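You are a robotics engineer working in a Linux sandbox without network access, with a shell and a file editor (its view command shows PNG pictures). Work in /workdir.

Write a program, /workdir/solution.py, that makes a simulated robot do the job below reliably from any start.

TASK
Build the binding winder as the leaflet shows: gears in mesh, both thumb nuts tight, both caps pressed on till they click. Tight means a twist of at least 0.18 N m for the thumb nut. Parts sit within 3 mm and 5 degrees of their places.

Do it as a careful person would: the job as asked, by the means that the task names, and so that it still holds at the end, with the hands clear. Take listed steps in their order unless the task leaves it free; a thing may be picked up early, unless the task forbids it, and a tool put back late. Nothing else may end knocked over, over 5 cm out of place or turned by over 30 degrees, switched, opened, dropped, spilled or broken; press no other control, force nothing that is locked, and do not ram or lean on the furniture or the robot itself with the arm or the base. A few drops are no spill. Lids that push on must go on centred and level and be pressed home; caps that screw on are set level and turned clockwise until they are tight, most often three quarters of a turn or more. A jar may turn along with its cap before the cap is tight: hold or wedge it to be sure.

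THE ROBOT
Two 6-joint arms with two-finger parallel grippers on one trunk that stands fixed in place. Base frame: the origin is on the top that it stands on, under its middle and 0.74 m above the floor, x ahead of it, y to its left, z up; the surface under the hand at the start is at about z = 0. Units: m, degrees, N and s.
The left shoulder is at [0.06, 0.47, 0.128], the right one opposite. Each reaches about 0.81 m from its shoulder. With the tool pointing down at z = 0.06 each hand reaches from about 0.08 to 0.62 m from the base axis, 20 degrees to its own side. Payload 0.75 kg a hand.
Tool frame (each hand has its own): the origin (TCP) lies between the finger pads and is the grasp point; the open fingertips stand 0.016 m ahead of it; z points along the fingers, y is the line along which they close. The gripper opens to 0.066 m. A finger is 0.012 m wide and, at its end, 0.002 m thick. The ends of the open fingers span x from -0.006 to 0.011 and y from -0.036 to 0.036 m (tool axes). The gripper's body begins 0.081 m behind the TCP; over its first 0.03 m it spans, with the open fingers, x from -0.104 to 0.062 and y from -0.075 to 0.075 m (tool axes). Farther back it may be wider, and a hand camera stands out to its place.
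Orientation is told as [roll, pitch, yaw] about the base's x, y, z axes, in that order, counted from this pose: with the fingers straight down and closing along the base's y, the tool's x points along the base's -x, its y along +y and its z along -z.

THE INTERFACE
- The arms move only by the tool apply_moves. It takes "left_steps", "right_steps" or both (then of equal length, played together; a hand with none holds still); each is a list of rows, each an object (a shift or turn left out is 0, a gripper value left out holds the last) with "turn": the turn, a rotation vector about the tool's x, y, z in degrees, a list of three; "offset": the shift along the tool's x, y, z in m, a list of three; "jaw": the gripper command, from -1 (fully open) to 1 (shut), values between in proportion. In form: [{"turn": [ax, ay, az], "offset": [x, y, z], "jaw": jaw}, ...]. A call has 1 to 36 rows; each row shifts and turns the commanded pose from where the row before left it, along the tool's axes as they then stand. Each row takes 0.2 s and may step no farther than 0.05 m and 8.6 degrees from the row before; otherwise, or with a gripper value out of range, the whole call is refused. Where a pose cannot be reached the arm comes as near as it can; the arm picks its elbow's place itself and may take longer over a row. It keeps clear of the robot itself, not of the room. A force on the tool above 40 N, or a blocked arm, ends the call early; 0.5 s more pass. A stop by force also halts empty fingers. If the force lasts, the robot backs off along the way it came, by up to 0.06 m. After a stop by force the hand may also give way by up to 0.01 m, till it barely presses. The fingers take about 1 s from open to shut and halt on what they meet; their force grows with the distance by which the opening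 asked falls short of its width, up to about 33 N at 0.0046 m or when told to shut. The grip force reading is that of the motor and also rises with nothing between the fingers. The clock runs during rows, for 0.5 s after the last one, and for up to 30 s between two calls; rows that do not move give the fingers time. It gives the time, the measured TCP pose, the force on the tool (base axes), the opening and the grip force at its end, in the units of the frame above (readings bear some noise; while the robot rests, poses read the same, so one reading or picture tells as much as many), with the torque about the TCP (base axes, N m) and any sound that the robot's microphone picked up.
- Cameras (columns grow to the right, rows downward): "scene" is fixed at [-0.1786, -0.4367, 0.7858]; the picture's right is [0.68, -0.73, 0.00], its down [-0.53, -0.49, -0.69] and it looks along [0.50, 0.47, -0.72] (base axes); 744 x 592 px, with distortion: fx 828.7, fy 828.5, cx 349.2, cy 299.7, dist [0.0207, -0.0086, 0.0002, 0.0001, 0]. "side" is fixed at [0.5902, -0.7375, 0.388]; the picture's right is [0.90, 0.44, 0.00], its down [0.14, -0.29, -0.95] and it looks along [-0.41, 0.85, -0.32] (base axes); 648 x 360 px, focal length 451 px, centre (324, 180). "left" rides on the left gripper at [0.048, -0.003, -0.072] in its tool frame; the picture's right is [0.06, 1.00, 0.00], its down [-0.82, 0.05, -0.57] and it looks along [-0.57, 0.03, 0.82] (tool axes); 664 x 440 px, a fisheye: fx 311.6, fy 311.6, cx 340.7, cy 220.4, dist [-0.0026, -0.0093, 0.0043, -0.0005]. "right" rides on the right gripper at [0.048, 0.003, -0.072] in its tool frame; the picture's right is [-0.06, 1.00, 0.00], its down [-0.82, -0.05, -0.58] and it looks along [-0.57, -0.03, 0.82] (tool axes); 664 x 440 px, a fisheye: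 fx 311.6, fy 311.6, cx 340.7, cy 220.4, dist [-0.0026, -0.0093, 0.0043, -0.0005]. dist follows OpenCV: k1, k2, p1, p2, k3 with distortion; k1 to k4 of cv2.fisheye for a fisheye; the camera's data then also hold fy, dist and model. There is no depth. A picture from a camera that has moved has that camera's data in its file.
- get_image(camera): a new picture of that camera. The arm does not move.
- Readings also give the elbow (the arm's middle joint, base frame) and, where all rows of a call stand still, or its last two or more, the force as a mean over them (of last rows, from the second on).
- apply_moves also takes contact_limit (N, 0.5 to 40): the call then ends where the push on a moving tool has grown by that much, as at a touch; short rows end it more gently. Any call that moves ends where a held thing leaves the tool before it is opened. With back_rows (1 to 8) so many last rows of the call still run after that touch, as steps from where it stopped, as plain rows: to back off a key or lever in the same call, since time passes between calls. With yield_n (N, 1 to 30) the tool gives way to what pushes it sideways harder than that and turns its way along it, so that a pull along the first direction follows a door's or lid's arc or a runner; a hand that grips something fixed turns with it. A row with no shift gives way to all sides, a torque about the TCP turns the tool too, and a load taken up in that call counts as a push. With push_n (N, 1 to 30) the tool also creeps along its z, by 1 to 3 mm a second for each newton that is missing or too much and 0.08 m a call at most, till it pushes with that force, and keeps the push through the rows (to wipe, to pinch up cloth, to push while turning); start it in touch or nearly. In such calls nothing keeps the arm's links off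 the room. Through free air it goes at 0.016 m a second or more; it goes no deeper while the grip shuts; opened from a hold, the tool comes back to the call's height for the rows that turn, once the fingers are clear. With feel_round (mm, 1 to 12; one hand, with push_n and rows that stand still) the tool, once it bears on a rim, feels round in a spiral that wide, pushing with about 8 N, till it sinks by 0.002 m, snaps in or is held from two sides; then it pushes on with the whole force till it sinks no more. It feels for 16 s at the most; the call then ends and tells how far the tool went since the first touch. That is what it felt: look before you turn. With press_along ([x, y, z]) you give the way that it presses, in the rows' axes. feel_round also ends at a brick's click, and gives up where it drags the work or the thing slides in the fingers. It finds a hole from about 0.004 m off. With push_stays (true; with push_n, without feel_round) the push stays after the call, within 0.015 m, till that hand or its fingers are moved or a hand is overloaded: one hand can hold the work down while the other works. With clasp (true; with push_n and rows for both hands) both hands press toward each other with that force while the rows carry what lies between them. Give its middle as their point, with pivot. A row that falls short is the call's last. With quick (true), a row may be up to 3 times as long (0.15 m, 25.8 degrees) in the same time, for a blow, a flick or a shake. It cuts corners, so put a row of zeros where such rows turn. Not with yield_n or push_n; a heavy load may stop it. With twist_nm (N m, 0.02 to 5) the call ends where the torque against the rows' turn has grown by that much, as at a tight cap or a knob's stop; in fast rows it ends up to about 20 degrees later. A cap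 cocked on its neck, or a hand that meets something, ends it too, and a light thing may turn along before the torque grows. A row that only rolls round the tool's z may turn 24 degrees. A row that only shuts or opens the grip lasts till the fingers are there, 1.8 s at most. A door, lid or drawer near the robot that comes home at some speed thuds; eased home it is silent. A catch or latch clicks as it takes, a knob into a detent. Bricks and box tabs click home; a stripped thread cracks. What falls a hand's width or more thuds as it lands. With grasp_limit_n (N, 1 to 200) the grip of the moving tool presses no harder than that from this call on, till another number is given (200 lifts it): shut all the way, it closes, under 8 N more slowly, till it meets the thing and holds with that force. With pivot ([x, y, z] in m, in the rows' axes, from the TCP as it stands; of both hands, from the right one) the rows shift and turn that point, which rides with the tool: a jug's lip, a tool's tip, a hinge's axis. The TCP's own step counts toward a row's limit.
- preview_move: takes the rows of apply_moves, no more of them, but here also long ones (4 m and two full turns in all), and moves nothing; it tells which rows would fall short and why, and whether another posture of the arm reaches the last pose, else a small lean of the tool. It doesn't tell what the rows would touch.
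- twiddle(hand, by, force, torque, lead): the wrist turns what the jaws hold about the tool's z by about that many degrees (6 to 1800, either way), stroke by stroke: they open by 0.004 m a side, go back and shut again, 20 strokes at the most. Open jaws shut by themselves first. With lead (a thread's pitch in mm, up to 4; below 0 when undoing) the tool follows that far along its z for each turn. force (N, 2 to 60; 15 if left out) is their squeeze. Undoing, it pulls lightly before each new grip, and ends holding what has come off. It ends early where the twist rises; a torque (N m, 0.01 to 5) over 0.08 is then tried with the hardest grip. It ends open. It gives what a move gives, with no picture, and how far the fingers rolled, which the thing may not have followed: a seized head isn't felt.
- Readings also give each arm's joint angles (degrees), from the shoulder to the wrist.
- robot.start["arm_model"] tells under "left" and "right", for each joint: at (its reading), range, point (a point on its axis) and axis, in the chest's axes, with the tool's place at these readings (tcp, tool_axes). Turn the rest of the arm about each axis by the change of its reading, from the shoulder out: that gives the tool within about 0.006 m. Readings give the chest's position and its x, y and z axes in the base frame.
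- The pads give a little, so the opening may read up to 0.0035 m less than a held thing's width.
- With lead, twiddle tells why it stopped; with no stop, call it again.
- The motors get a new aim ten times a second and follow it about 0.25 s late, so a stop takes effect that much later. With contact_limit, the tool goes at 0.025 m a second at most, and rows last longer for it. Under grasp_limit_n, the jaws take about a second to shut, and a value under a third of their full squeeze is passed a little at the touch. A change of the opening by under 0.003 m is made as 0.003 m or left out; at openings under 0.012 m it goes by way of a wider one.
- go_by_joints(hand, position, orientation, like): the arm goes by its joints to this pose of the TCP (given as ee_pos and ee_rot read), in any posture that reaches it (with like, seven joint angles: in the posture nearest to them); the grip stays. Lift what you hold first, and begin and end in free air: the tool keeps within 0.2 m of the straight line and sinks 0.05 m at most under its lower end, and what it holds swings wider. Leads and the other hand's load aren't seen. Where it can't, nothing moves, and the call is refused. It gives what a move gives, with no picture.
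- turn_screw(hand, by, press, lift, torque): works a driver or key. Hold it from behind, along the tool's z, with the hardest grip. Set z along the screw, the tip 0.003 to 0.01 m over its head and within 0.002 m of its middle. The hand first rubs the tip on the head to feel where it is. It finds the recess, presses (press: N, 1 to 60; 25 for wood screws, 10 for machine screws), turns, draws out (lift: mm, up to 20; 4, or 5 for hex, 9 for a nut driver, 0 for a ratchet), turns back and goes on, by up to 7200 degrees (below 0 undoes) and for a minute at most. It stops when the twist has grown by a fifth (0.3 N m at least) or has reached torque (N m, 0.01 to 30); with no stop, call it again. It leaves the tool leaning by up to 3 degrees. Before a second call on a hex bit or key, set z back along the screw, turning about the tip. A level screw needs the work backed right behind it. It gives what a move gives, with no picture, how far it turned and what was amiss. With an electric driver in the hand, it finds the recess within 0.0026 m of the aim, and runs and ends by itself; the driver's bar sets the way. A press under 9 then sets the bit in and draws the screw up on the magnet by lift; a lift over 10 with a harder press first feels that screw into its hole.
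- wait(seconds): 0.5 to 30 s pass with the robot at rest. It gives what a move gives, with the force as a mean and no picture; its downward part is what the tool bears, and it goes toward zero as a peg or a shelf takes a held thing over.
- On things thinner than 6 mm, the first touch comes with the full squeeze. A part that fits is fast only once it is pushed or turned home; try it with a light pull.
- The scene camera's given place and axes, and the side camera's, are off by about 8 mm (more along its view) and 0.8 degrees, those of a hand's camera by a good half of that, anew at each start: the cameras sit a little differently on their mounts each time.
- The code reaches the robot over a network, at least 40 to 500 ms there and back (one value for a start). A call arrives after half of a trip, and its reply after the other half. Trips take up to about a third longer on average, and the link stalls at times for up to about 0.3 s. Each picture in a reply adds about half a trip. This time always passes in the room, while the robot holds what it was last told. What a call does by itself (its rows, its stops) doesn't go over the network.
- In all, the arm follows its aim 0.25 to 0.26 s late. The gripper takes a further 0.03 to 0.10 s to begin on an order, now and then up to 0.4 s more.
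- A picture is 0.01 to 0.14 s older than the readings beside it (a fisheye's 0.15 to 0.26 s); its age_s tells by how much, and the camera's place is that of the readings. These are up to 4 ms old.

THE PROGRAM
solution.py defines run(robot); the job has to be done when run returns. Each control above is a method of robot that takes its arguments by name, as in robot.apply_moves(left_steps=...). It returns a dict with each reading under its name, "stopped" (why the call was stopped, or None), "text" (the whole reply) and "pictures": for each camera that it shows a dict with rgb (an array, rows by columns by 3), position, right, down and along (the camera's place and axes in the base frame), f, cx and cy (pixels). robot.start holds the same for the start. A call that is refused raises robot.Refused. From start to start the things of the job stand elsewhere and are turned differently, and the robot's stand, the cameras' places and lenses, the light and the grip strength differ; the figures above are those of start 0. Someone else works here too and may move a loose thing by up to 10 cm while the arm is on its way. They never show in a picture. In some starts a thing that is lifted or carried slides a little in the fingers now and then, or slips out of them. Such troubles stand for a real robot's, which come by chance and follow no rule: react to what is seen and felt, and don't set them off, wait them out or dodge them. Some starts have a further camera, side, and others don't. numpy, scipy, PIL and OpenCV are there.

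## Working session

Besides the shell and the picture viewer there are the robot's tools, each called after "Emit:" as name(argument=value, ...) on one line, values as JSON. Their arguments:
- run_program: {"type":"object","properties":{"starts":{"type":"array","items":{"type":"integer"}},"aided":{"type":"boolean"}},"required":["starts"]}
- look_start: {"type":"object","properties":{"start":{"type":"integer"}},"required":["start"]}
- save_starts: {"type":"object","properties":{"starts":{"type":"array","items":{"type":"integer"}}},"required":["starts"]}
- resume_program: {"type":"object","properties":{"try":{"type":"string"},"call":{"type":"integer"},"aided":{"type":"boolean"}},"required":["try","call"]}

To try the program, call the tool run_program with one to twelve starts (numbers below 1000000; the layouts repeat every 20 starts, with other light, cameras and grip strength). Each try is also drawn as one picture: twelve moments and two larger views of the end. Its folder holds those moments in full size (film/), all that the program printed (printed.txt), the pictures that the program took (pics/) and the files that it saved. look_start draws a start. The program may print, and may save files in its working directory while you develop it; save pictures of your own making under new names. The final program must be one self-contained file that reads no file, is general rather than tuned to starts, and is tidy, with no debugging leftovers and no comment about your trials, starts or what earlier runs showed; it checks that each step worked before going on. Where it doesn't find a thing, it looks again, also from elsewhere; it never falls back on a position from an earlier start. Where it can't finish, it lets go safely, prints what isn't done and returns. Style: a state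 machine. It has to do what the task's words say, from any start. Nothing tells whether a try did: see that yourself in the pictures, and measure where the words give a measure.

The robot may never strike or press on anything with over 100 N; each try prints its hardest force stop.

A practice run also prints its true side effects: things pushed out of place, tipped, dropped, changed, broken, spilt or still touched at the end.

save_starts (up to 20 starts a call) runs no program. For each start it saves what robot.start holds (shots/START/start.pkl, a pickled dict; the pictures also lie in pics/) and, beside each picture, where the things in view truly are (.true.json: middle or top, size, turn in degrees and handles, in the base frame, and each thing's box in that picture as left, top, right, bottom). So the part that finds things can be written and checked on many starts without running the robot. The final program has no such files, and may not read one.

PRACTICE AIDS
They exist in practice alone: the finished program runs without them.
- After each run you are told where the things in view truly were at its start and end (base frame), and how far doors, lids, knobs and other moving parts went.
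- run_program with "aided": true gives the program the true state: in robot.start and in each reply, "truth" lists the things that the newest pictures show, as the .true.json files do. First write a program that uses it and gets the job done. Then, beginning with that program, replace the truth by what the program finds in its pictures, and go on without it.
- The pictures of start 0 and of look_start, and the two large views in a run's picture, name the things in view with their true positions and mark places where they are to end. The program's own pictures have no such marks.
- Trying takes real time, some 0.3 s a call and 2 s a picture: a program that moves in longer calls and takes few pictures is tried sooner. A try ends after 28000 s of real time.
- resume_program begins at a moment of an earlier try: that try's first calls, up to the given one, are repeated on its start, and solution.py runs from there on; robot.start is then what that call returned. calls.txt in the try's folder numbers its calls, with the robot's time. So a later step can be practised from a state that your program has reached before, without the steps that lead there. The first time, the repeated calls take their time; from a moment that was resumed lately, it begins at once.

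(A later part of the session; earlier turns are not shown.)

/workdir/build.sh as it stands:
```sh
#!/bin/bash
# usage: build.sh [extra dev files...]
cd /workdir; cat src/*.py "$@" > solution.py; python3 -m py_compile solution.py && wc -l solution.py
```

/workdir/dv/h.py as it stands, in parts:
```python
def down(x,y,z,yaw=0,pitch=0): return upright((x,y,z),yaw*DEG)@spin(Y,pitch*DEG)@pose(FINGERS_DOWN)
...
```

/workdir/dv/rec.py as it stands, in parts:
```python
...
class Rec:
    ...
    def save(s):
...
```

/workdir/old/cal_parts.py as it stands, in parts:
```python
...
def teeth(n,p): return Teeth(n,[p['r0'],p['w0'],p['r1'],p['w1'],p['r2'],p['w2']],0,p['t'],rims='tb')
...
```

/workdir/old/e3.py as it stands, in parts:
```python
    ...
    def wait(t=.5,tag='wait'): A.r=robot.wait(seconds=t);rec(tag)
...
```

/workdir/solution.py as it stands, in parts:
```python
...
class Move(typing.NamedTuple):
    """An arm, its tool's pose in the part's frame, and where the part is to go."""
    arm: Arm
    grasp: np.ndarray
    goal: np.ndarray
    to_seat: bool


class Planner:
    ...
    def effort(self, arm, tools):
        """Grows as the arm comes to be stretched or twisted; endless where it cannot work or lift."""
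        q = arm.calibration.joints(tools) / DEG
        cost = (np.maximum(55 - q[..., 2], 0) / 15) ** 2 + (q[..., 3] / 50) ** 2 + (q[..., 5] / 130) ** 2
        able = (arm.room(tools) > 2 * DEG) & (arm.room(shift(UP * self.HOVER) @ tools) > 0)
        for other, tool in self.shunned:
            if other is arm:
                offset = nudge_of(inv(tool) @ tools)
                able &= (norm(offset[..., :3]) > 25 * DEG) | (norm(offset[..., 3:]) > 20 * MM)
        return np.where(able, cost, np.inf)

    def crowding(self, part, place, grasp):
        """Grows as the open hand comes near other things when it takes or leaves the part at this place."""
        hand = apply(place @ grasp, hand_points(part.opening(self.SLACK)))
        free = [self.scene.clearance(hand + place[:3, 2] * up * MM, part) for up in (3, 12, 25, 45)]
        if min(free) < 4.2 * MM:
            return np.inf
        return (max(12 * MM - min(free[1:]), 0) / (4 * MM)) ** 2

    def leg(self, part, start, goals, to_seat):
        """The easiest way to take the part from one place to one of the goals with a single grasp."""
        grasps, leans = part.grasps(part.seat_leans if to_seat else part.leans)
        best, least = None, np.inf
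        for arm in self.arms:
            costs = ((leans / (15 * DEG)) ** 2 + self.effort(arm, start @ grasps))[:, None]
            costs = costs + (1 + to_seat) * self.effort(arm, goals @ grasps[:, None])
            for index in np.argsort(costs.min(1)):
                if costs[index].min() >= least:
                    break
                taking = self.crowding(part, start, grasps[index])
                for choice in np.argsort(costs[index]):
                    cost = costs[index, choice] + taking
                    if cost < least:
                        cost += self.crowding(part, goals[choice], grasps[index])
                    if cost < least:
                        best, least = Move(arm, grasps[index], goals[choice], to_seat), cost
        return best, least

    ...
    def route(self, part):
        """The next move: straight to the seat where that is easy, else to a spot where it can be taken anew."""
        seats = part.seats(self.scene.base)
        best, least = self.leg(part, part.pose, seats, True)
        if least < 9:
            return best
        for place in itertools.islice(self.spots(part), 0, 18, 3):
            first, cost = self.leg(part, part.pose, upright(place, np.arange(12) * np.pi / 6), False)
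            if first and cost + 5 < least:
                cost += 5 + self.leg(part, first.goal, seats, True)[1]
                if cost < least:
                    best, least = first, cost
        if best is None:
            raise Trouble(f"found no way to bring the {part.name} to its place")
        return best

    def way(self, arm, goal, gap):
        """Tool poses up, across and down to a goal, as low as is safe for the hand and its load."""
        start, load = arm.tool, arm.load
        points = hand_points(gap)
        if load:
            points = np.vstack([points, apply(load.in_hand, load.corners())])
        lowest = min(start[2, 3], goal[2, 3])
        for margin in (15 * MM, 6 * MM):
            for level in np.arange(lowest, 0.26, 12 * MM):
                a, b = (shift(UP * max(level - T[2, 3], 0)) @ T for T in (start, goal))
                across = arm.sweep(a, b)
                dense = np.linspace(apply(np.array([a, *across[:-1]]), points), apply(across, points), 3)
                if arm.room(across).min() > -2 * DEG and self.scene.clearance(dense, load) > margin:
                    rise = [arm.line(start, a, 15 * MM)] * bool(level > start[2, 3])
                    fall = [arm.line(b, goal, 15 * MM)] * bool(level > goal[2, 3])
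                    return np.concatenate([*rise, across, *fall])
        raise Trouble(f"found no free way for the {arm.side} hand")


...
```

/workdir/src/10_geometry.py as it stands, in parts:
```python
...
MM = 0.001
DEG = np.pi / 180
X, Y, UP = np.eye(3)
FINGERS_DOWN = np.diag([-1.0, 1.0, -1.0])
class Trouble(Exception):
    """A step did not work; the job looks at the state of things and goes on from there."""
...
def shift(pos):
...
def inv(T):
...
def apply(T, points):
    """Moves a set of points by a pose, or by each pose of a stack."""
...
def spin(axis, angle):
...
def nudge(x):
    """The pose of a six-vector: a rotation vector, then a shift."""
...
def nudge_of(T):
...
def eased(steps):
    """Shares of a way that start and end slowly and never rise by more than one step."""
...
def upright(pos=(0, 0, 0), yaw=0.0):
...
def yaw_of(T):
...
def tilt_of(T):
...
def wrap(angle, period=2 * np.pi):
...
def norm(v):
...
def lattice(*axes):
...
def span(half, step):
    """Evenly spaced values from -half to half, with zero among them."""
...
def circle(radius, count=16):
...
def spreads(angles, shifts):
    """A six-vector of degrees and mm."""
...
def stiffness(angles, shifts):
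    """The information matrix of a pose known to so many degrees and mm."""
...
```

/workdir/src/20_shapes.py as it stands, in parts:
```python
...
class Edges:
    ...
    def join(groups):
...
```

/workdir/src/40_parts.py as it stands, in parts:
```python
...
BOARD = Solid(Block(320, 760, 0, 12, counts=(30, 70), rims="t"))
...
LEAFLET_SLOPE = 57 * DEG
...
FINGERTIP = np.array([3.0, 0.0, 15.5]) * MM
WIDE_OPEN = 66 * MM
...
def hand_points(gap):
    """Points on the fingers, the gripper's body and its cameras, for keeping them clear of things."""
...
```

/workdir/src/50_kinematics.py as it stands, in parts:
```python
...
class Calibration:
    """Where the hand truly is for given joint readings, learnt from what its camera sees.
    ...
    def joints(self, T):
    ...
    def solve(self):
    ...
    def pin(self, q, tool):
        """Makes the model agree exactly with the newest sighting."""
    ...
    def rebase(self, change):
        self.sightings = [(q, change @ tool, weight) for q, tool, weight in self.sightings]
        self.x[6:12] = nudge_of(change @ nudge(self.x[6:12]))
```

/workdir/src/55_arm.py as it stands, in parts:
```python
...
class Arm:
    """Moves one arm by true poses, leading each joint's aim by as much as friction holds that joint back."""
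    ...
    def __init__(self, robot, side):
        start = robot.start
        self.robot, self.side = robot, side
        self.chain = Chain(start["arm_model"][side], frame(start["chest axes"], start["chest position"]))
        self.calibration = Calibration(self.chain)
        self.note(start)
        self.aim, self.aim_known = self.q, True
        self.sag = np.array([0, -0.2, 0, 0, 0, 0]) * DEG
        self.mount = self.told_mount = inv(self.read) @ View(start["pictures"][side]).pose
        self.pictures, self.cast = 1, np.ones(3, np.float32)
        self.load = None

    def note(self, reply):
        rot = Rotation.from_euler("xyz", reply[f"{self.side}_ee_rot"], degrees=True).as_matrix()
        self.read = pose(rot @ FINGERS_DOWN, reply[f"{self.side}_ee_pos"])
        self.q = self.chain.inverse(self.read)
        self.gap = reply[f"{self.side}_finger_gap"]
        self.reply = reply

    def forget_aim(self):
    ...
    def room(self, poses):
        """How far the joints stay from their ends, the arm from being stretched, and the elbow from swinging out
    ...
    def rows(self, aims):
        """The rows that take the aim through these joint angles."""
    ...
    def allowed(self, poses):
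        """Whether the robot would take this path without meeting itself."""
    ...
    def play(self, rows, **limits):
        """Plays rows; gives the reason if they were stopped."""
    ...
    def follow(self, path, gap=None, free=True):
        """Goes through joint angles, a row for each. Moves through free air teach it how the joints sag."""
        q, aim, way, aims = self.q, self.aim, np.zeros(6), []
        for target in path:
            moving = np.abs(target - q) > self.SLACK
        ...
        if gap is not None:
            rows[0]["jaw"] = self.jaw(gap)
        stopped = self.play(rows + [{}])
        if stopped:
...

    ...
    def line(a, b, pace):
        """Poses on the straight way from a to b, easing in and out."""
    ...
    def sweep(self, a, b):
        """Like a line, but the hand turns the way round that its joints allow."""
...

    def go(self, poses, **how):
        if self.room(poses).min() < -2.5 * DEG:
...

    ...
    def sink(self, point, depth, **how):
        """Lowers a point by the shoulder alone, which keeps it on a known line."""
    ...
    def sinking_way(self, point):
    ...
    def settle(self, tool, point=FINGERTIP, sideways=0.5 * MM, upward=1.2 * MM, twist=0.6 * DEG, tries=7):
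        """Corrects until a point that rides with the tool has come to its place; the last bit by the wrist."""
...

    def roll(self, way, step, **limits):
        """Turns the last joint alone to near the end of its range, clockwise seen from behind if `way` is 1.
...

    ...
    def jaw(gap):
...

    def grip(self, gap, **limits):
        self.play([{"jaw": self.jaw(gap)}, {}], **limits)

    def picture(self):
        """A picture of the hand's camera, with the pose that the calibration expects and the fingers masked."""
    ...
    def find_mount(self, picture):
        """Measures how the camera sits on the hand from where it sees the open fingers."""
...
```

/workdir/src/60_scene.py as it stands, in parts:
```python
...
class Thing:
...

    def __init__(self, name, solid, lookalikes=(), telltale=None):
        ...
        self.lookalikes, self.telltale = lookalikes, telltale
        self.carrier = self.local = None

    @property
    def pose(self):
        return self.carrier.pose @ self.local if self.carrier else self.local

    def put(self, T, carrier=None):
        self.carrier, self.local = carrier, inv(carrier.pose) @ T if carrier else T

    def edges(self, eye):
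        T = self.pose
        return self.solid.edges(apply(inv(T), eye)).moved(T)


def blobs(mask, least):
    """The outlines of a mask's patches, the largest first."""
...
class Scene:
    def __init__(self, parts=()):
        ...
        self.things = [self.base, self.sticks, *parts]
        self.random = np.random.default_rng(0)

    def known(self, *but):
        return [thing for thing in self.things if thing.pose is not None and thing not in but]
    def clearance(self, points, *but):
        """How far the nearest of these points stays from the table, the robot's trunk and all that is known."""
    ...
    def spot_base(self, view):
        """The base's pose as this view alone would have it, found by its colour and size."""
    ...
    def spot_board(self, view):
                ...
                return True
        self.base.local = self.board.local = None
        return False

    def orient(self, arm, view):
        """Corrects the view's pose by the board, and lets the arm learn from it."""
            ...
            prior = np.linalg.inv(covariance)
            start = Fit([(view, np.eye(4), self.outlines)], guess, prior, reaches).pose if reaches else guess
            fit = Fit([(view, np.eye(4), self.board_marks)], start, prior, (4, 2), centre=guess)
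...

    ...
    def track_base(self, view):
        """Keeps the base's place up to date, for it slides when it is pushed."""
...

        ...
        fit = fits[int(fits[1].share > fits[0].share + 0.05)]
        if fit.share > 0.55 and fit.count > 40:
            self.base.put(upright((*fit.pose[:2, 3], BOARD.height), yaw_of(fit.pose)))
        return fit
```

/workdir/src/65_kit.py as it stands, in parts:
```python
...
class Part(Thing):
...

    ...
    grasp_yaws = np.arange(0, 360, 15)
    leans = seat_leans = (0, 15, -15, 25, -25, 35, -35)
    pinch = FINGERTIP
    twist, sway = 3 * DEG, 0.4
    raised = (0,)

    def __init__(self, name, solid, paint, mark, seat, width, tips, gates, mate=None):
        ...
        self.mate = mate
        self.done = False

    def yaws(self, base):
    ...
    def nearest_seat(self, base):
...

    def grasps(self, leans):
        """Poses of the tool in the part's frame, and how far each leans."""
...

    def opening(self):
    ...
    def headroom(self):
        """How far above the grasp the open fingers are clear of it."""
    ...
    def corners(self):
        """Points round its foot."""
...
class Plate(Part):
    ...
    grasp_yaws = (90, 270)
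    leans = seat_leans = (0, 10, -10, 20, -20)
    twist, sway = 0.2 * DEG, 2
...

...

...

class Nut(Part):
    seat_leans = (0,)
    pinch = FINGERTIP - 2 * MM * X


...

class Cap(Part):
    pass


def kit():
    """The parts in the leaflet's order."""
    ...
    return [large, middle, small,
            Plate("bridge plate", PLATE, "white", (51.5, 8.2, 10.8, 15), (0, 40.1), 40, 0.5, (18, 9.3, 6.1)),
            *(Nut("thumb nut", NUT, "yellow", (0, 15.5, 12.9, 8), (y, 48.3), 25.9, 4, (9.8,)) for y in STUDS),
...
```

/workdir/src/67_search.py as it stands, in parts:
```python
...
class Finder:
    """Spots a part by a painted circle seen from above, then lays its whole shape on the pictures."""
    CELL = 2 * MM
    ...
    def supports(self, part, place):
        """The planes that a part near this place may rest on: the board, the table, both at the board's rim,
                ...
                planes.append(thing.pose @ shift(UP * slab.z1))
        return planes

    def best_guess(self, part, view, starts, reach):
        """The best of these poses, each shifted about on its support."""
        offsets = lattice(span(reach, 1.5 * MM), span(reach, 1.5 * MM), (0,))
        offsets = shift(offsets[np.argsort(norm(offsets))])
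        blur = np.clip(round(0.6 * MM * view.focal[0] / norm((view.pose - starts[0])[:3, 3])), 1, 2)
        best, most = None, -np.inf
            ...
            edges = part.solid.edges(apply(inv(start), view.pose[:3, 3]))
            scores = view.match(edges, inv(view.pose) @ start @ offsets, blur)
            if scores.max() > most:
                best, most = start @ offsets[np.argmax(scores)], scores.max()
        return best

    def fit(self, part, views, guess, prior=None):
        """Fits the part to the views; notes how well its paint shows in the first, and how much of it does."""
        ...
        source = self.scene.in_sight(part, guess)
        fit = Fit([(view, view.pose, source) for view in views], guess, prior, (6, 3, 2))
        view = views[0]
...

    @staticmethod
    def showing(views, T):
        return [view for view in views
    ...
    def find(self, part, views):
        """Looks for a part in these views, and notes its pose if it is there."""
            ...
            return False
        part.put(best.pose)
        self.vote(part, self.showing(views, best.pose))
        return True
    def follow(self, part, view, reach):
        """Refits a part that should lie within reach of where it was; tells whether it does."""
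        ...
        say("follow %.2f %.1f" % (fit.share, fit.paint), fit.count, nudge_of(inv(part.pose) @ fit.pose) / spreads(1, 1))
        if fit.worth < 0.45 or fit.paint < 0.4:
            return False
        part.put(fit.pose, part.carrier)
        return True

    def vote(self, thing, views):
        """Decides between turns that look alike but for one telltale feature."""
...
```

```bash
cd /workdir && cat > src/70_plan.py <<'E'


# ---------------------------------------------------------------- planning

class Move(typing.NamedTuple):
    """An arm, its tool's pose in the part's frame, and where the part is to go."""
    arm: Arm
    grasp: np.ndarray
    goal: np.ndarray
    to_seat: bool


class Planner:
    HOVER = 45 * MM

    def __init__(self, scene, arms):
        self.scene, self.arms = scene, arms
        self.shunned = []

    def effort(self, arm, tools):
        """Grows as the arm comes to be stretched or twisted; endless where it cannot work or lift."""
        q = arm.calibration.joints(tools) / DEG
        cost = (np.maximum(55 - q[..., 2], 0) / 15) ** 2 + (q[..., 3] / 50) ** 2 + (q[..., 5] / 130) ** 2
        able = (arm.room(tools) > 2 * DEG) & (arm.room(shift(UP * self.HOVER) @ tools) > 0)
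        for other, tool in self.shunned:
            if other is arm:
                offset = nudge_of(inv(tool) @ tools)
                able &= (norm(offset[..., :3]) > 22 * DEG) | (norm(offset[..., 3:]) > 20 * MM)
        return np.where(able, cost, np.inf)

    def crowding(self, part, place, grasp):
        """Grows as the open hand comes near other things when it takes or leaves the part at this place."""
        hand = apply(place @ grasp, hand_points(part.opening()))
        free = [self.scene.clearance(hand + place[:3, 2] * up * MM, part) for up in (3, 12, 25, 45)]
        if min(free) < 1.5 * MM:
            return np.inf
        return (max(12 * MM - min(free[1:]), 0) / (4 * MM)) ** 2 + 30 * (min(free) < 4.2 * MM)

    def best_goal(self, arm, part, grasp, goals, bound=np.inf):
        """The goal that is easiest with this grasp, and its cost, if that is below the bound."""
        best, efforts = None, 2 * self.effort(arm, goals @ grasp)
        for choice in np.argsort(efforts):
            if efforts[choice] >= bound:
                break
            cost = efforts[choice] + self.crowding(part, goals[choice], grasp)
            if cost < bound:
                best, bound = goals[choice], cost
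        return best, bound

    def leg(self, part, start, goals, to_seat):
        """The easiest way to take the part from one place to one of the goals with a single grasp."""
        grasps, leans = part.grasps(part.leans)
        best, least = None, np.inf
        for arm in self.arms:
            takings = (leans / (15 * DEG)) ** 2 + self.effort(arm, start @ grasps)
            hopes = takings + 2 * self.effort(arm, goals @ grasps[:, None]).min(1)
            for index in np.argsort(hopes):
                if hopes[index] >= least:
                    break
                taking = takings[index] + self.crowding(part, start, grasps[index])
                if taking < least:
                    goal, cost = self.best_goal(arm, part, grasps[index], goals, least - taking)
                    if goal is not None:
                        best, least = Move(arm, grasps[index], goal, to_seat), taking + cost
        return best, least

    def spots(self, part, nearness):
        """Upright poses at free places on the board, the nearest places first."""
        places = apply(self.scene.board.pose, lattice(span(120, 15), span(330, 30), (12,)) * MM)
        ring = circle(part.solid.reach + 12 * MM)
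        outline = np.vstack([ring, ring / 2, np.zeros(3)]) + UP * 11 * MM
        for place in places[np.argsort(nearness(places))]:
            if self.scene.clearance(outline + place, part) > 10 * MM:
                yield upright(place, np.arange(12) * np.pi / 6)

    def route(self, part):
        """The next move: straight to the seat where that is easy, else to a spot where it can be taken anew."""
        def reach_of_both(places):
            return np.max([norm((places - arm.chain.points[1])[:, :2]) for arm in self.arms], 0)
        seats = part.seats(self.scene.base)
        best, least = self.leg(part, part.pose, seats, True)
        if least < 10:
            return best
        for spot in itertools.islice(self.spots(part, reach_of_both), 0, 18, 3):
            first, cost = self.leg(part, part.pose, spot, False)
            if first and cost + 5 < least:
                cost += 5 + self.leg(part, first.goal, seats, True)[1]
                if cost < least:
                    best, least = first, cost
        if best is None:
            raise Trouble(f"found no way to bring the {part.name} to its place")
        return best

    def nearby_spot(self, arm):
        """A free place where the arm can put down what it holds."""
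        part = arm.load
        for spot in itertools.islice(self.spots(part, lambda places: norm(places - part.pose[:3, 3])), 60):
            goal = self.best_goal(arm, part, inv(part.local), spot, 8)[0]
            if goal is not None:
                return goal
        raise Trouble(f"found no place to put the {part.name} down")

    def from_above(self, part):
        """The arm and the grasp that best work on a seated part with the fingers straight down."""
        grasps = part.grasps((0,))[0]
        seat = self.scene.base.pose @ shift(part.seat)
        costs = np.array([self.effort(arm, seat @ grasps) for arm in self.arms])
        if np.isinf(costs.min()):
            raise Trouble(f"cannot get at the {part.name} from above")
        arm, index = np.unravel_index(np.argmin(costs), costs.shape)
        return self.arms[arm], seat @ grasps[index]

    def way(self, arm, goal, gap):
        """Tool poses up, across and down to a goal. A load goes as low as is safe, an empty hand above all parts."""
        start, load = arm.tool, arm.load
        points = hand_points(gap)
        lowest = min(start[2, 3], goal[2, 3])
        if load:
            points = np.vstack([points, apply(load.local, load.corners())])
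        elif norm((goal - start)[:2, 3]) > 40 * MM:
            lowest = max(lowest, 0.11)
        paths = [np.concatenate([[start], across]) for across in (arm.sweep(start, goal), arm.swing(start, goal))]
        for margin, level, path in itertools.product((14 * MM, 6 * MM), np.arange(lowest, 0.26, 12 * MM), paths):
            path = arm.raised(path, level)
            dense = np.linspace(apply(path[:-1], points), apply(path[1:], points), 3)
            if arm.room(path).min() > -2 * DEG and self.scene.clearance(dense, load) > margin:
                return np.concatenate([arm.line(start, path[0], 15 * MM), path[1:], arm.line(path[-1], goal, 15 * MM)])
        raise Trouble(f"found no free way for the {arm.side} hand")

    def permitted(self, arm, part, tool):
        """Whether the arm can come down to this pose; if not, it is shunned from now on."""
        try:
            hover = shift(UP * self.HOVER) @ tool
            if arm.allowed(np.concatenate([self.way(arm, hover, part.opening()), arm.line(hover, tool, 5 * MM)])):
                return True
        except Trouble as trouble:
            say("  shunned:", trouble)
        self.shunned.append((arm, tool))
        return False
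E
cat > src/80_skills.py <<'E'


# ---------------------------------------------------------------- skills

def hand_at(x, y, z, yaw=0, lean=0):
    return upright((x, y, z), yaw * DEG) @ spin(Y, lean * DEG) @ pose(FINGERS_DOWN)


class Worker:
    """Looks at, takes, carries and fits the parts with two arms, one at a time."""
    PARKING = {"left": hand_at(0.39, 0.36, 0.19, -15), "right": hand_at(0.39, -0.34, 0.19, 15)}
    STROKE = 160 * DEG
    TIGHT = 0.18

    def __init__(self, robot, parts):
        self.parts = parts
        self.scene = Scene(parts)
        self.finder = Finder(self.scene)
        self.arms = [Arm(robot, side) for side in self.PARKING]
        self.planner = Planner(self.scene, self.arms)

    # ------------------------------------------------------------ getting about

    def look(self, arm):
        """Takes a picture, and brings the arm's calibration and the winder's pose up to date."""
        view = arm.picture()
        if self.scene.orient(arm, view) or len(arm.calibration.sightings) > 3:
            self.scene.track_base(view)
            for part in self.parts:
                if part.carrier is self.scene.base:
                    self.finder.follow_turn(part, view)
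        return view

    def park(self, arm):
        goal = self.PARKING[arm.side]
        if norm((arm.tool - goal)[:3, 3]) > 50 * MM:
            arm.go(self.planner.way(arm, goal, arm.gap) if self.scene.mapped else arm.sweep(arm.tool, goal))

    def make_room(self, arm):
        for other in self.arms:
            if other is not arm:
                self.park(other)

    def travel(self, arm, goal, gap=None):
        self.make_room(arm)
        poses = self.planner.way(arm, goal, max(gap or 0, arm.gap)) if self.scene.mapped else arm.sweep(arm.tool, goal)
        if not arm.allowed(poses):
            raise Trouble(f"the {arm.side} arm would meet the robot on that way")
        arm.go(poses, gap=gap)

    def rise(self, arm, height):
        """Goes straight up, as far as the arm can."""
        arm.move(arm.raised(arm.tool[None], arm.tool[2, 3] + height)[0], pace=10 * MM)

    # ------------------------------------------------------------ taking and leaving

    def spot_again(self, arm, part, reach):
        view, was = self.look(arm), part.pose
        if not self.finder.follow(part, view, reach) or norm((part.pose - was)[:3, 3]) > 5 * MM:
            raise Trouble(f"the {part.name} is not where it was")

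    def take(self, arm, part, grasp):
        above = shift(UP * part.headroom()) @ grasp
        self.travel(arm, part.pose @ above, part.opening())
        self.spot_again(arm, part, 9 * MM)
        arm.go(np.vstack([arm.line(arm.tool, part.pose @ above, 5 * MM),
                          arm.line(part.pose @ above, part.pose @ grasp, 10 * MM)]))
        self.spot_again(arm, part, 3 * MM)
        arm.settle(part.pose @ grasp, sideways=0.8 * MM, upward=MM, twist=1.5 * DEG)
        in_hand = inv(arm.tool) @ part.pose
        arm.grip(0)
        say("grip", arm.gap / MM)
        if abs(arm.gap - part.width + MM) > 3.5 * MM:
            arm.grip(part.opening())
            raise Trouble(f"the fingers did not get the {part.name}")
        arm.load, part.carrier, part.local = part, arm, in_hand
        arm.move(shift(UP * 12 * MM) @ arm.tool, pace=5 * MM)
        self.finder.vote(part, [self.check_load(arm)])

    def check_load(self, arm):
        """Sees how the part lies in the fingers now."""
        part = arm.load
        if not arm.holds():
            raise Trouble(f"the {part.name} has slipped out of the {arm.side} hand")
        view = self.look(arm)
        if not self.finder.follow_held(part, view):
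            raise Trouble(f"the {part.name} has shifted in the {arm.side} hand")
        return view

    def let_go(self, arm, carrier=None):
        part, arm.load = arm.load, None
        part.put(part.pose, carrier)
        arm.grip(part.opening())
        self.rise(arm, part.headroom())

    def lower(self, arm, level, push=7 * MM):
        """Lets the load straight down to a level, in stages, or until something holds it up against an aim that
        lies `push` below it. Gives the height that is left."""
        part, extra = arm.load, 0.5 * MM
        while extra < push and not arm.clicked:
            left = part.pose[2, 3] - level
            if left < 0.6 * MM:
                break
            depth = min(left + extra, max(push, 7 * MM))
            arm.move(upright(part.pose[:3, 3] - UP * depth, yaw_of(part.pose)) @ inv(part.local), pace=3 * MM, free=False)
            say("  lower", left / MM, depth / MM, (part.pose[2, 3] - level) / MM, np.array(arm.reply[arm.side + "_wrist_force"]))
            if part.pose[2, 3] - level > left - 0.3 * depth:
                extra += 2.5 * MM if depth < push else push / 2
        return part.pose[2, 3] - level

    def put_down(self, arm, place):
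        part = arm.load
        self.travel(arm, shift(UP * 25 * MM) @ place @ inv(part.local))
        self.finder.follow_held(part, self.look(arm))
        self.lower(arm, place[2, 3] - MM, 4 * MM)
        self.let_go(arm)
        part.put(upright((*part.pose[:2, 3], place[2, 3]), yaw_of(part.pose)))

    # ------------------------------------------------------------ fitting

    def hold_at(self, part, height, offset=np.eye(4)):
        """The tool's pose that has the part so high above its seat."""
        return shift(UP * height) @ part.nearest_seat(self.scene.base) @ offset @ inv(part.local)

    def slip_over(self, arm, gate, offset):
        """Aims from just above a pin and sinks the part onto it."""
        part = arm.load
        arm.move(self.hold_at(part, gate + 5 * MM), pace=4 * MM)
        self.check_load(arm)
        if not self.scene.base_seen:
            raise Trouble("the base is not where it was")
        foot = part.local[:3, 3]
        arm.settle(shift(-2.5 * MM * arm.sinking_way(foot)) @ self.hold_at(part, gate, offset), foot,
                   sideways=part.aim, twist=part.twist)
        say("aimed", self.seat_error(part))
        arm.sink(foot, part.height(self.scene.base) - gate + 3 * MM, free=False)

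    def turn_to_mesh(self, arm, gate, offset):
        """Turns a gear on its axle, just above its mate's teeth."""
        part, base = arm.load, self.scene.base
        self.lower(arm, base.pose[2, 3] + part.seat[2] + gate + 4 * MM)
        place = part.pose[:3, 3] + UP * (gate + 3 * MM - part.height(base))
        arm.move(upright(place, yaw_of(part.nearest_seat(base) @ offset)) @ inv(part.local), pace=2 * MM, free=False)
        say("meshing", self.seat_error(part))

    def mount(self, arm):
        """Brings the load to its seat, or as far down as it goes without being screwed."""
        part, base = arm.load, self.scene.base
        seat = self.planner.best_goal(arm, part, inv(part.local), part.seats(base))[0]
        if seat is None:
            raise Trouble(f"the {part.name} cannot be fitted with this grasp")
        self.travel(arm, shift(UP * (part.gates[0] + 18 * MM)) @ seat @ inv(part.local))
        view = self.check_load(arm)
        if part.mate:
            self.finder.vote(part.mate, [view])
        arm.clicked, level = False, seat[2, 3]
        for number, gate in enumerate(part.gates):
            for offset in part.offsets(number):
                (self.turn_to_mesh if number else self.slip_over)(arm, gate, offset)
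                left = self.lower(arm, level + gate - 3 * MM, 5.5 * MM)
                say("gate", gate / MM, self.seat_error(part))
                if left < 1.2 * MM or arm.clicked:
                    break
            else:
                raise Trouble(f"the {part.name} does not slip onto its place")
        left = self.lower(arm, level + part.rest, part.push)
        say("seated", self.seat_error(part), arm.clicked)
        part.fastened = arm.clicked
        if left > 2.5 * MM and not isinstance(part, Cap):
            raise Trouble(f"the {part.name} does not go down")

    def seat_error(self, part): return nudge_of(inv(part.nearest_seat(self.scene.base)) @ part.pose) / spreads(1, 1)  # say(

    # ------------------------------------------------------------ fastening

    def tighten(self, nut):
        """Screws a nut down, stroke by stroke, until it is tight."""
        arm, tool = self.planner.from_above(nut)
        base, height = self.scene.base, nut.height(self.scene.base)
        self.travel(arm, shift(UP * (height + 30 * MM)) @ tool, nut.width + 11 * MM)
        idle = [0.05]
        for stroke in range(11):
            arm.roll(-self.STROKE - arm.rolled, 23 * DEG)
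            if stroke % 2 == 0:
                self.look(arm)
            place = apply(base.pose, nut.seat + UP * (height + nut.tips))
            arm.settle(upright(place, yaw_of(arm.tool @ pose(FINGERS_DOWN))) @ pose(FINGERS_DOWN) @ shift(-nut.pinch),
                       nut.pinch, sideways=0.8 * MM, upward=1.5 * MM, twist=5 * DEG)
            arm.grip(0)
            if abs(arm.gap - nut.width + MM) > 3.5 * MM:
                arm.grip(nut.opening())
                raise Trouble(f"the fingers did not get the {nut.name}")
            begun, near = arm.q[5], height < 1.4 * MM
            stopped = arm.roll(self.STROKE - arm.rolled, (5 if near else 15) * DEG, twist_nm=0.12 if near else 0.2)
            height = max(height - nut.LEAD * abs(arm.q[5] - begun) / (2 * np.pi), 0)
            say("stroke", abs(arm.q[5] - begun) / DEG, height / MM, arm.twist * 100, arm.gap / MM, bool(stopped), (apply(arm.tool, nut.pinch) - place) / MM)
            if stopped:
                nut.fastened = self.pull_tight(arm, np.median(idle))
            else:
                idle.append(arm.twist)
            arm.grip(nut.width + 11 * MM)
            if nut.fastened:
                break
        self.rise(arm, nut.headroom())
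        return arm

    def pull_tight(self, arm, idle):
        """Turns on in small steps; tells whether the twist, less that of turning freely, is safely above tight."""
        twists = [0.0]
        while len(twists) < 16 and arm.rolled < self.STROKE + 8 * DEG:
            arm.roll(2.5 * DEG, 1.25 * DEG)
            twists.append(arm.twist - idle)
            say("  pull", twists[-1] * 100, arm.q[5] / DEG)
            if min(twists[-2:]) > 1.35 * self.TIGHT:
                return True
        return len(twists) == 16 and np.mean(twists[-6:]) > 1.1 * self.TIGHT

    def press(self, cap):
        """Pushes a cap that sits on its peg home with the shut fingers."""
        arm, tool = self.planner.from_above(cap)
        top = cap.height(self.scene.base) + cap.solid.height - cap.tips
        self.travel(arm, shift(UP * (top + 20 * MM)) @ tool, 0)
        arm.settle(shift(UP * (top + 3 * MM)) @ tool)
        arm.clicked = False
        for depth in np.arange(4, 12, 1.5) * MM:
            arm.move(shift(-UP * depth) @ arm.tool, pace=3 * MM, free=False)
            if arm.clicked:
                break
        cap.fastened = arm.clicked
        self.rise(arm, 45 * MM)
        return arm
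E
cat > src/90_job.py <<'E'


# ---------------------------------------------------------------- the job

class Job:
    """A state machine: each state is a method that does its step and returns the next state."""
    VIEWPOINTS = {"left": ((0.28, 0.08, 0.19, 0, 0), (0.42, 0.2, 0.16, 10, 10), (0.40, 0.40, 0.16, -30, 15),
                           (0.22, 0.36, 0.15, 0, 35), (0.2, 0.16, 0.17, -20, 25)),
                  "right": ((0.28, -0.05, 0.19, 0, 0), (0.42, -0.1, 0.16, -10, 10), (0.42, -0.27, 0.16, 30, 15),
                            (0.22, -0.24, 0.15, 0, 30), (0.21, -0.04, 0.16, 20, 25))}
    PATIENCE = 8

    def __init__(self, robot):
        self.robot = robot
        self.parts = kit()
        self.worker = Worker(robot, self.parts)
        self.scene, self.finder, self.planner = self.worker.scene, self.worker.finder, self.worker.planner
        self.arm = self.worker.arms[0]
        self.part = self.move = None
        self.setbacks = self.misfits = 0

    def run(self):
        state = self.survey
        while state:
            say("==", state.__name__, self.part and self.part.name, self.arm.reply["clock"])
            try:
                state = state()
            except (Trouble, self.robot.Refused, np.linalg.LinAlgError) as trouble:
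                print(f"{state.__name__}: {trouble}")
                say("TROUBLE", trouble)
                self.setbacks += 1
                state = self.recover if self.setbacks <= self.PATIENCE else self.finish

    def viewpoints(self, turned=0):
        """Arms with poses from which their cameras cover the board and the table round it."""
        return [(arm, hand_at(x, y, z + abs(turned) / 2000, yaw + turned, lean)) for arm in self.worker.arms
                for x, y, z, yaw, lean in self.VIEWPOINTS[arm.side] if not arm.load]

    def views_from(self, viewpoints):
        for arm, tool in viewpoints:
            try:
                self.worker.travel(arm, tool, WIDE_OPEN)
            except Stopped:
                raise
            except Trouble as trouble:
                say("no view", trouble)
                continue
            self.arm = arm
            view = self.worker.look(arm)
            if view.oriented:
                yield view

    def survey(self):
        """Finds the board, the base and the parts, and calibrates both arms on the way."""
        arms = self.worker.arms
        for arm in arms:
            arm.find_mount(self.robot.start["pictures"][arm.side])
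        views = list(self.views_from(self.viewpoints(15 * self.setbacks * (-1) ** self.setbacks)))
        if min(len(arm.calibration.sightings) for arm in arms) < 3:
            raise Trouble("the board and the base were not seen well enough")
        self.scene.complete(arms, views)
        self.finder.vote(self.scene.base, views)
        for part in self.parts:
            self.finder.find(part, views)
        return self.choose

    def choose(self):
        """Takes up the next part in the leaflet's order, once all parts have been found."""
        self.setbacks = self.misfits = 0
        self.planner.shunned = []
        self.part = next((part for part in self.parts if part.pose is None), None)
        if self.part:
            return self.search
        plate, nuts = self.parts[3], [part for part in self.parts if isinstance(part, Nut)]
        if not plate.done:
            self.scene.sticks.put(plate.pose if self.scene.sticks.pose is None else self.scene.sticks.pose)
            places = sorted((nut.pose for nut in nuts), key=lambda T: (inv(self.scene.base.pose) @ T)[1, 3])
            for nut, place in zip(nuts, places):
                nut.put(place)
        self.part = next((part for part in self.parts if not part.done), None)
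        return self.plan if self.part else self.finish

    def search(self):
        """Looks for the part, and for the base if that has gone, first near where they were."""
        part, held = self.part, self.part.carrier in self.worker.arms
        near = self.scene.base.pose if held or part.last_seen is None else part.last_seen
        if not held:
            part.forget()
        views = []
        for turned in (0, 40, -40):
            viewpoints = sorted(self.viewpoints(turned), key=lambda pair: norm((pair[1] - near)[:2, 3]) + 0.08 * (pair[0] is not self.arm))
            for view in self.views_from(viewpoints):
                views.append(view)
                if not held:
                    self.finder.find(part, views)
                if part.pose is not None and not self.scene.base_lost and (held or len(self.finder.showing(views, part.pose)) > 1):
                    return self.mount if held else self.check if part.over_seat(self.scene.base) else self.resume
        raise Trouble(f"the {'base' if self.scene.base_lost else part.name} was not found")

    def resume(self):
        turn_has_come = all(part.done for part in self.parts[:self.parts.index(self.part)])
        return self.plan if turn_has_come and all(part.pose is not None for part in self.parts) else self.choose

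    def plan(self):
        part = self.part
        for _ in range(25):
            move = self.move = self.planner.route(part)
            say(move.arm.side, move.to_seat, "lean", np.degrees(np.arccos(-move.grasp[2, 2])), "at", part.pose[:3, 3] / MM, tilt_of(part.pose) / DEG, "yaw", yaw_of(part.pose @ move.grasp @ pose(FINGERS_DOWN)) / DEG, yaw_of(move.goal @ move.grasp @ pose(FINGERS_DOWN)) / DEG)
            self.worker.make_room(move.arm)
            if all(self.planner.permitted(move.arm, part, place @ move.grasp) for place in (part.pose, move.goal)):
                return self.pick
        raise Trouble(f"the arms cannot get at the {part.name}")

    def pick(self):
        self.arm, self.misfits = self.move.arm, 0
        self.worker.take(self.arm, self.part, self.move.grasp)
        return self.mount if self.move.to_seat else self.hand_over

    def hand_over(self):
        """Leaves the part where it can be taken better."""
        arm, part = self.arm, self.part
        goals = self.move.goal @ spin(UP, span(90, 15) * DEG)
        goal = self.planner.best_goal(arm, part, inv(part.local), goals[np.argsort(np.abs(span(90, 15)))][:3])[0]
        self.worker.put_down(arm, self.planner.nearby_spot(arm) if goal is None else goal)
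        return self.plan

    def put_aside(self):
        self.worker.put_down(self.arm, self.planner.nearby_spot(self.arm))
        return self.search

    def mount(self):
        self.arm = self.part.carrier
        self.misfits += 1
        self.worker.mount(self.arm)
        self.worker.let_go(self.arm, self.scene.base)
        return self.check

    def check(self):
        """Sees how the part sits on its pin."""
        part, base = self.part, self.scene.base
        if norm((self.arm.tool - part.pose)[:2, 3]) > 60 * MM:
            self.arm, tool = self.planner.from_above(part)
            self.worker.travel(self.arm, shift(UP * (part.height(base) + part.headroom())) @ tool)
        if not self.finder.follow_seated(part, self.worker.look(self.arm)):
            raise Trouble(f"the {part.name} is not on its pin")
        height, tilt = part.height(base), tilt_of(part.pose)
        say("check", self.worker.seat_error(part), part.fastened)
        if height < 1.6 * MM and tilt < 3 * DEG and (part.fastened or not part.needs_fastening):
            part.put(base.pose @ upright(part.seat, yaw_of(inv(base.pose) @ part.pose)), base)
            part.done = True
            return self.choose
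        if part.needs_fastening and height < part.gates[0] - 1.5 * MM:
            return self.fasten
        self.setbacks += 1
        return self.plan if self.setbacks <= self.PATIENCE else self.finish

    def fasten(self):
        self.setbacks += 1
        if self.setbacks > self.PATIENCE:
            return self.finish
        self.part.fastened = False
        self.arm = (self.worker.tighten if isinstance(self.part, Nut) else self.worker.press)(self.part)
        return self.check

    def recover(self):
        """Gets the hands clear of the work and goes on from how things stand."""
        for arm in self.worker.arms:
            self.worker.back_off(arm)
        if not self.scene.mapped:
            return self.survey
        if self.part.carrier not in self.worker.arms or self.scene.base_lost:
            return self.search
        self.arm = self.part.carrier
        return self.mount if self.misfits < 2 and self.move.to_seat else self.put_aside

    def finish(self):
        """Puts down what is still held, takes the hands away and tells what is not done."""
        for arm in self.worker.arms:
            for step in (self.worker.back_off, self.put_away, self.worker.park):
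                try:
                    step(arm)
                except (Trouble, self.robot.Refused) as trouble:
                    print(f"finish: {trouble}")
        left = [part.name for part in self.parts if not part.done]
        print("Not done: " + ", ".join(left) if left else "The winder is built.")

    def put_away(self, arm):
        if arm.load:
            self.worker.put_down(arm, self.planner.nearby_spot(arm))


def run(robot):
    Job(robot).run()
E
python3 - <<'E'
def sub(f,a,b,n=1):
    s=open(f).read();assert a in s,(f,a);open(f,'w').write(s.replace(a,b,n))
f='src/80_skills.py'
sub(f,'''    # ------------------------------------------------------------ taking and leaving
''','''    def back_off(self, arm):
        """After a setback: forgets a load that is gone, opens fingers that grip something fixed, and gains height."""
        arm.pause()
        if arm.load and not arm.holds():
            arm.load.forget()
            arm.load = None
        if arm.holds() and not arm.load:
            arm.grip(arm.gap + 12 * MM)
        if self.scene.mapped and arm.tool[2, 3] < 0.14:
            self.rise(arm, 35 * MM)

    # ------------------------------------------------------------ taking and leaving
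''')
f='src/55_arm.py'
sub(f,'''        self.calibration = Calibration(self.chain)
        self.note(start)
''','''        self.calibration = Calibration(self.chain)
        self.roll_sign = np.sign(self.chain.axes[5] @ self.chain.tool[:3, 2])
        self.shut = self.clicked = False
        self.note(start)
''')
sub(f,'''        self.reply = reply
''','''        self.twist = -self.read[:3, 2] @ reply[f"{self.side}_torque"]
        self.clicked |= any(sound in str(reply.get("heard")) for sound in ("snap", "click"))
        self.reply = reply  # say(
        if reply.get("heard"): say("HEARD", reply["heard"])
''')
sub(f,'''            rows[0]["jaw"] = self.jaw(gap)
''','''            rows[0]["jaw"], self.shut = self.jaw(gap), gap == 0
''')
sub(f,'''    def go(self, poses, **how):''','''    def swing(self, a, b):
        """The way from a to b on which the joints turn evenly."""
        ends = self.calibration.joints(np.array([a, b]))
        if np.isnan(ends).any():
            return np.array([a, b])
        share = eased(max(np.abs(ends[1] - ends[0]).max() / (5 * DEG), norm((b - a)[:3, 3]) / (25 * MM)))[:, None]
        return self.calibration.tool(ends[0] + share * (ends[1] - ends[0]))

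    def raised(self, poses, level):
        """These poses, each lifted towards a level as far as the arm can go."""
        rises = np.maximum(level - poses[:, 2, 3], 0)[:, None] * np.linspace(0, 1, 13)
        steps = shift(rises[..., None] * UP) @ poses[:, None]
        able = np.cumprod(self.room(steps)[:, 1:] > -DEG, 1)
        return steps[np.arange(len(poses)), able.sum(1)]

    def go(self, poses, **how):''')
s=open(f).read();a=s.index('    def roll(self');b=s.index('    @staticmethod\n    def jaw')
s=s[:a]+'''    @property
    def rolled(self):
        return self.roll_sign * self.aim[5]

    def roll(self, angle, step, **limits):
        """Turns the last joint alone, clockwise seen from behind. Gives the reason if it was stopped."""
        count = int(abs(angle) / step + 0.999) or 1
        stopped = self.play([{"turn": [0, 0, angle / count / DEG]}] * count + [{}], **limits)
        if not stopped:
            self.aim = self.aim + np.eye(6)[5] * self.roll_sign * angle
        return stopped

'''+s[b:]
open(f,'w').write(s)
sub(f,'''    def grip(self, gap, **limits):
        self.play([{"jaw": self.jaw(gap)}, {}], **limits)
''','''    def grip(self, gap):
        self.shut = gap == 0
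        self.play([{"jaw": self.jaw(gap)}, {}])

    def holds(self):
        return self.shut and self.gap > 2.5 * MM

    def pause(self):
        self.note(self.robot.wait(seconds=0.5))
''')
f='src/60_scene.py'
sub(f,'''        self.carrier = self.local = None
''','''        self.carrier = self.local = self.last_seen = None
''')
sub(f,'''    def edges(self, eye):
        T = self.pose''','''    def forget(self):
        if self.pose is not None:
            self.last_seen = self.pose
        self.carrier = self.local = None

    def edges(self, eye):
        T = self.pose''')
sub(f,'''        self.random = np.random.default_rng(0)
''','''        self.random = np.random.default_rng(0)
        self.mapped = self.base_seen = self.base_lost = False
''')
sub(f,'''        self.base.local = self.board.local = None
        return False
''','''        self.base.forget()
        self.board.forget()
        return False

    def complete(self, arms, views):
        """Moves the world's frame to the robot's foot, and closes off the space behind the board for the leaflet."""
        foot = np.mean([arm.calibration.x[6:12] for arm in arms], 0)
        change = inv(upright((foot[3], foot[4], 0), foot[2]))
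        for arm in arms:
            arm.calibration.rebase(change)
        for view in views:
            view.pose = change @ view.pose
        for thing in (self.board, self.base):
            thing.put(change @ thing.pose)
        self.leaflet.put(self.board.pose @ shift(X * (BOARD.prisms[0].half[0] + 13 * MM)) @ spin(Y, -LEAFLET_SLOPE))
        self.mapped = True
''')
sub(f,'''        if fit.share > 0.55 and fit.count > 40:
            self.base.put(upright((*fit.pose[:2, 3], BOARD.height), yaw_of(fit.pose)))
        return fit
''','''        found = fit.pose if fit.share > 0.5 and fit.count > 40 else None
        if found is None and fit.count > 100 and fit.share < 0.35 and self.mapped:
            self.base_lost = True
        if found is None and self.base_lost:
            found = self.spot_base(view)
        self.base_seen = found is not None
        if self.base_seen:
            self.base.put(upright((*found[:2, 3], BOARD.height), yaw_of(base) + wrap(yaw_of(found) - yaw_of(base), np.pi)))
            self.base_lost = False
        say("  base %.2f" % fit.share, fit.count, nudge_of(inv(base) @ self.base.pose)[2:5] / spreads(1, 1)[2:5], view.oriented) if self.mapped and (fit.share < 0.65 or not view.oriented or norm((base - self.base.pose)[:3, 3]) > 0.5 * MM) else 0
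''')
f='src/50_kinematics.py'
sub(f,'''        self.x[6:12] = nudge_of(change @ nudge(self.x[6:12]))
''','''        self.x[6:12] = nudge_of(change @ nudge(self.x[6:12]))
        self.solve()
        self.local = np.eye(4)
''')
f='src/65_kit.py'
sub(f,"leans = seat_leans = (0, 15,","leans = (0, 15,")
sub(f,"leans = seat_leans = (0, 10,","leans = (0, 10,")
sub(f,'''    twist, sway = 3 * DEG, 0.4
    raised = (0,)
''','''    aim, twist, sway = 0.5 * MM, 3 * DEG, 0.4
    raised = (0,)
    rest, push, needs_fastening = 0.0, 7 * MM, False
''')
sub(f,'''        self.done = False
''','''        self.fastened = self.done = False
''')
sub(f,'''    def grasps(self, leans):''','''    def height(self, base):
        return self.pose[2, 3] - base.pose[2, 3] - self.seat[2]

    def over_seat(self, base):
        return norm(apply(inv(base.pose), self.pose[:3, 3])[:2] - self.seat[:2]) < 3 * MM

    def grasps(self, leans):''')
sub(f,'''    seat_leans = (0,)
    pinch = FINGERTIP - 2 * MM * X
''','''    LEAD = 1 * MM
    pinch = FINGERTIP - 2 * MM * X
    rest, push, needs_fastening = 5.8 * MM, 4 * MM, True
''')
sub(f,'''class Cap(Part):
    pass
''','''class Cap(Part):
    aim = 0.3 * MM
    rest, push, needs_fastening = -2 * MM, 11 * MM, True
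''')
sub(f,"(18, 9.3, 6.1))","(18,))")
f='src/67_search.py'
sub(f,'''    def best_guess(self, part, view, starts, reach):
        """The best of these poses, each shifted about on its support."""
        offsets = lattice(span(reach, 1.5 * MM), span(reach, 1.5 * MM), (0,))
        offsets = shift(offsets[np.argsort(norm(offsets))])
''','''    def best_guess(self, part, view, starts, reach, ways=None):
        """The best of these poses, each shifted about along two ways, or else on its support."""
        offsets = lattice(span(reach, 1.5 * MM), span(reach, 1.5 * MM))
        offsets = shift(offsets[np.argsort(norm(offsets))] @ (starts[0, :3, :2] if ways is None else ways).T)
''')
sub(f,"inv(view.pose) @ start @ offsets, blur)","inv(view.pose) @ offsets @ start, blur)")
sub(f,"best, most = start @ offsets[np.argmax(scores)], scores.max()","best, most = offsets[np.argmax(scores)] @ start, scores.max()")
sub(f,'''    def fit(self, part, views, guess, prior=None):''','''    def fit(self, part, views, guess, prior=None, reaches=(6, 3, 2)):''')
sub(f,"guess, prior, (6, 3, 2))","guess, prior, reaches)")
sub(f,'''        return planes

''','''        base = self.scene.base.pose
        if norm(apply(inv(base), place)[:2] - part.seat[:2]) < 50 * MM:
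            planes += [base @ shift(UP * (part.seat[2] + height)) for height in part.stops()]
        return planes

    def settled(self, part, T):
        """The pose laid flat on the level support that it nearly rests on, if there is one."""
        for plane in self.supports(part, apply(T, part.mark)):
            if tilt_of(plane) < DEG and tilt_of(T) < 5 * DEG and abs(plane[2, 3] - T[2, 3]) < 1.5 * MM:
                return upright((*T[:2, 3], plane[2, 3]), yaw_of(T))
        return T

''')
sub(f,"part.put(best.pose)\n","part.put(self.settled(part, best.pose))\n")
sub(f,'''        if fit.worth < 0.45 or fit.paint < 0.4:
            return False
        part.put(fit.pose, part.carrier)
        return True
''','''        return self.accept(part, fit, part.carrier)

    @staticmethod
    def accept(part, fit, carrier):
        believable = fit.worth > (0.52 if part.paint == "white" else 0.42) and fit.paint > 0.4
        if believable:
            part.put(fit.pose, carrier)
        return believable

    def follow_held(self, part, view):
        """Refits a part in the fingers, where it may have slid and swung."""
        hand, was = part.carrier.pose, part.pose
        firm, loose = stiffness((part.sway, part.sway, 3), (1.5, 1.5, 0.3)), stiffness(4, 3)
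        fits = [self.fit(part, [view], was, firm, (5, 3, 2)), self.fit(part, [view], was, loose, (12, 6, 3, 2))]
        if max(fit.worth for fit in fits) < 0.6:
            swung = hand @ shift(FINGERTIP) @ spin(Y, span(24, 6) * DEG) @ shift(-FINGERTIP) @ part.local
            fits.append(self.fit(part, [view], self.best_guess(part, view, swung, 12 * MM, hand[:3, ::2][:, :2]), loose))
        fits[0].worth += 0.05
        fit = max(fits, key=lambda fit: fit.worth)
        say("held", *("%.2f" % f.worth for f in fits), "p%.1f" % fit.paint, nudge_of(inv(hand) @ fit.pose @ inv(part.local))[:3] / DEG, (inv(hand) @ fit.pose - part.local)[:3, 3] / MM)
        return self.accept(part, fit, part.carrier)

    def follow_seated(self, part, view):
        """Refits a part on its pin, at each height at which it may have come to rest."""
        base = self.scene.base
        yaw = yaw_of(inv(base.pose) @ part.pose)
        starts = [base.pose @ upright(part.seat + UP * height, yaw) for height in part.stops()]
        fits = [self.fit(part, [view], start, stiffness((part.sway, part.sway, 4), (0.2, 0.2, 2))) for start in starts]
        fit = max(fits, key=lambda fit: fit.worth)
        say("on pin", *("%.2f" % f.worth for f in fits), "p%.1f" % fit.paint)
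        return self.accept(part, fit, base) and part.over_seat(base)

    def follow_turn(self, part, view):
        """Keeps a seated part's yaw up to date, for the gears turn when they are touched."""
        if len(part.trial_yaws) > 1 and not isinstance(part, Plate) and norm((view.pose - part.pose)[:3, 3]) < 0.2:
            prior = stiffness((0.01, 0.01, 4), (0.3, 0.3, 0.01))
            fit = max((self.fit(part, [view], start, prior, (4, 2)) for start in part.pose @ spin(UP, np.array(part.near_yaws))),
                      key=lambda fit: fit.worth)
            if fit.worth > 0.5:
                say("  turned", part.name, yaw_of(inv(part.pose) @ fit.pose) / DEG, "%.2f" % fit.worth) if abs(yaw_of(inv(part.pose) @ fit.pose)) > 1.5 * DEG else 0
                part.put(part.pose @ spin(UP, yaw_of(inv(part.pose) @ fit.pose)), part.carrier)
''')
sub('src/65_kit.py','''    def over_seat(self, base):''','''    def stops(self):
        """The heights above its seat at which it can come to rest on its pin."""
        return {0.0, abs(self.rest), *self.gates}

    def over_seat(self, base):''')
E
cat > dv/dbg.py <<'E'
LINES=[]
def say(*w): LINES.append('%d '%(len(RR.log)-1)+' '.join(('%.1f'%x if isinstance(x,float) else str(np.round(x,1)) if isinstance(x,np.ndarray) else str(x)) for x in w))
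def exp(R): Job(R).run()
def run(robot):
    global RR
    RR=R=Rec(robot)
    try: exp(R)
    except Exception: say(traceback.format_exc());print('CRASH',traceback.format_exc()[-300:])
    open('lines.txt','w').write('\n'.join(LINES));R.save()
E
./build.sh dv/rec.py dv/dbg.py
```

```text
2116 solution.py
```

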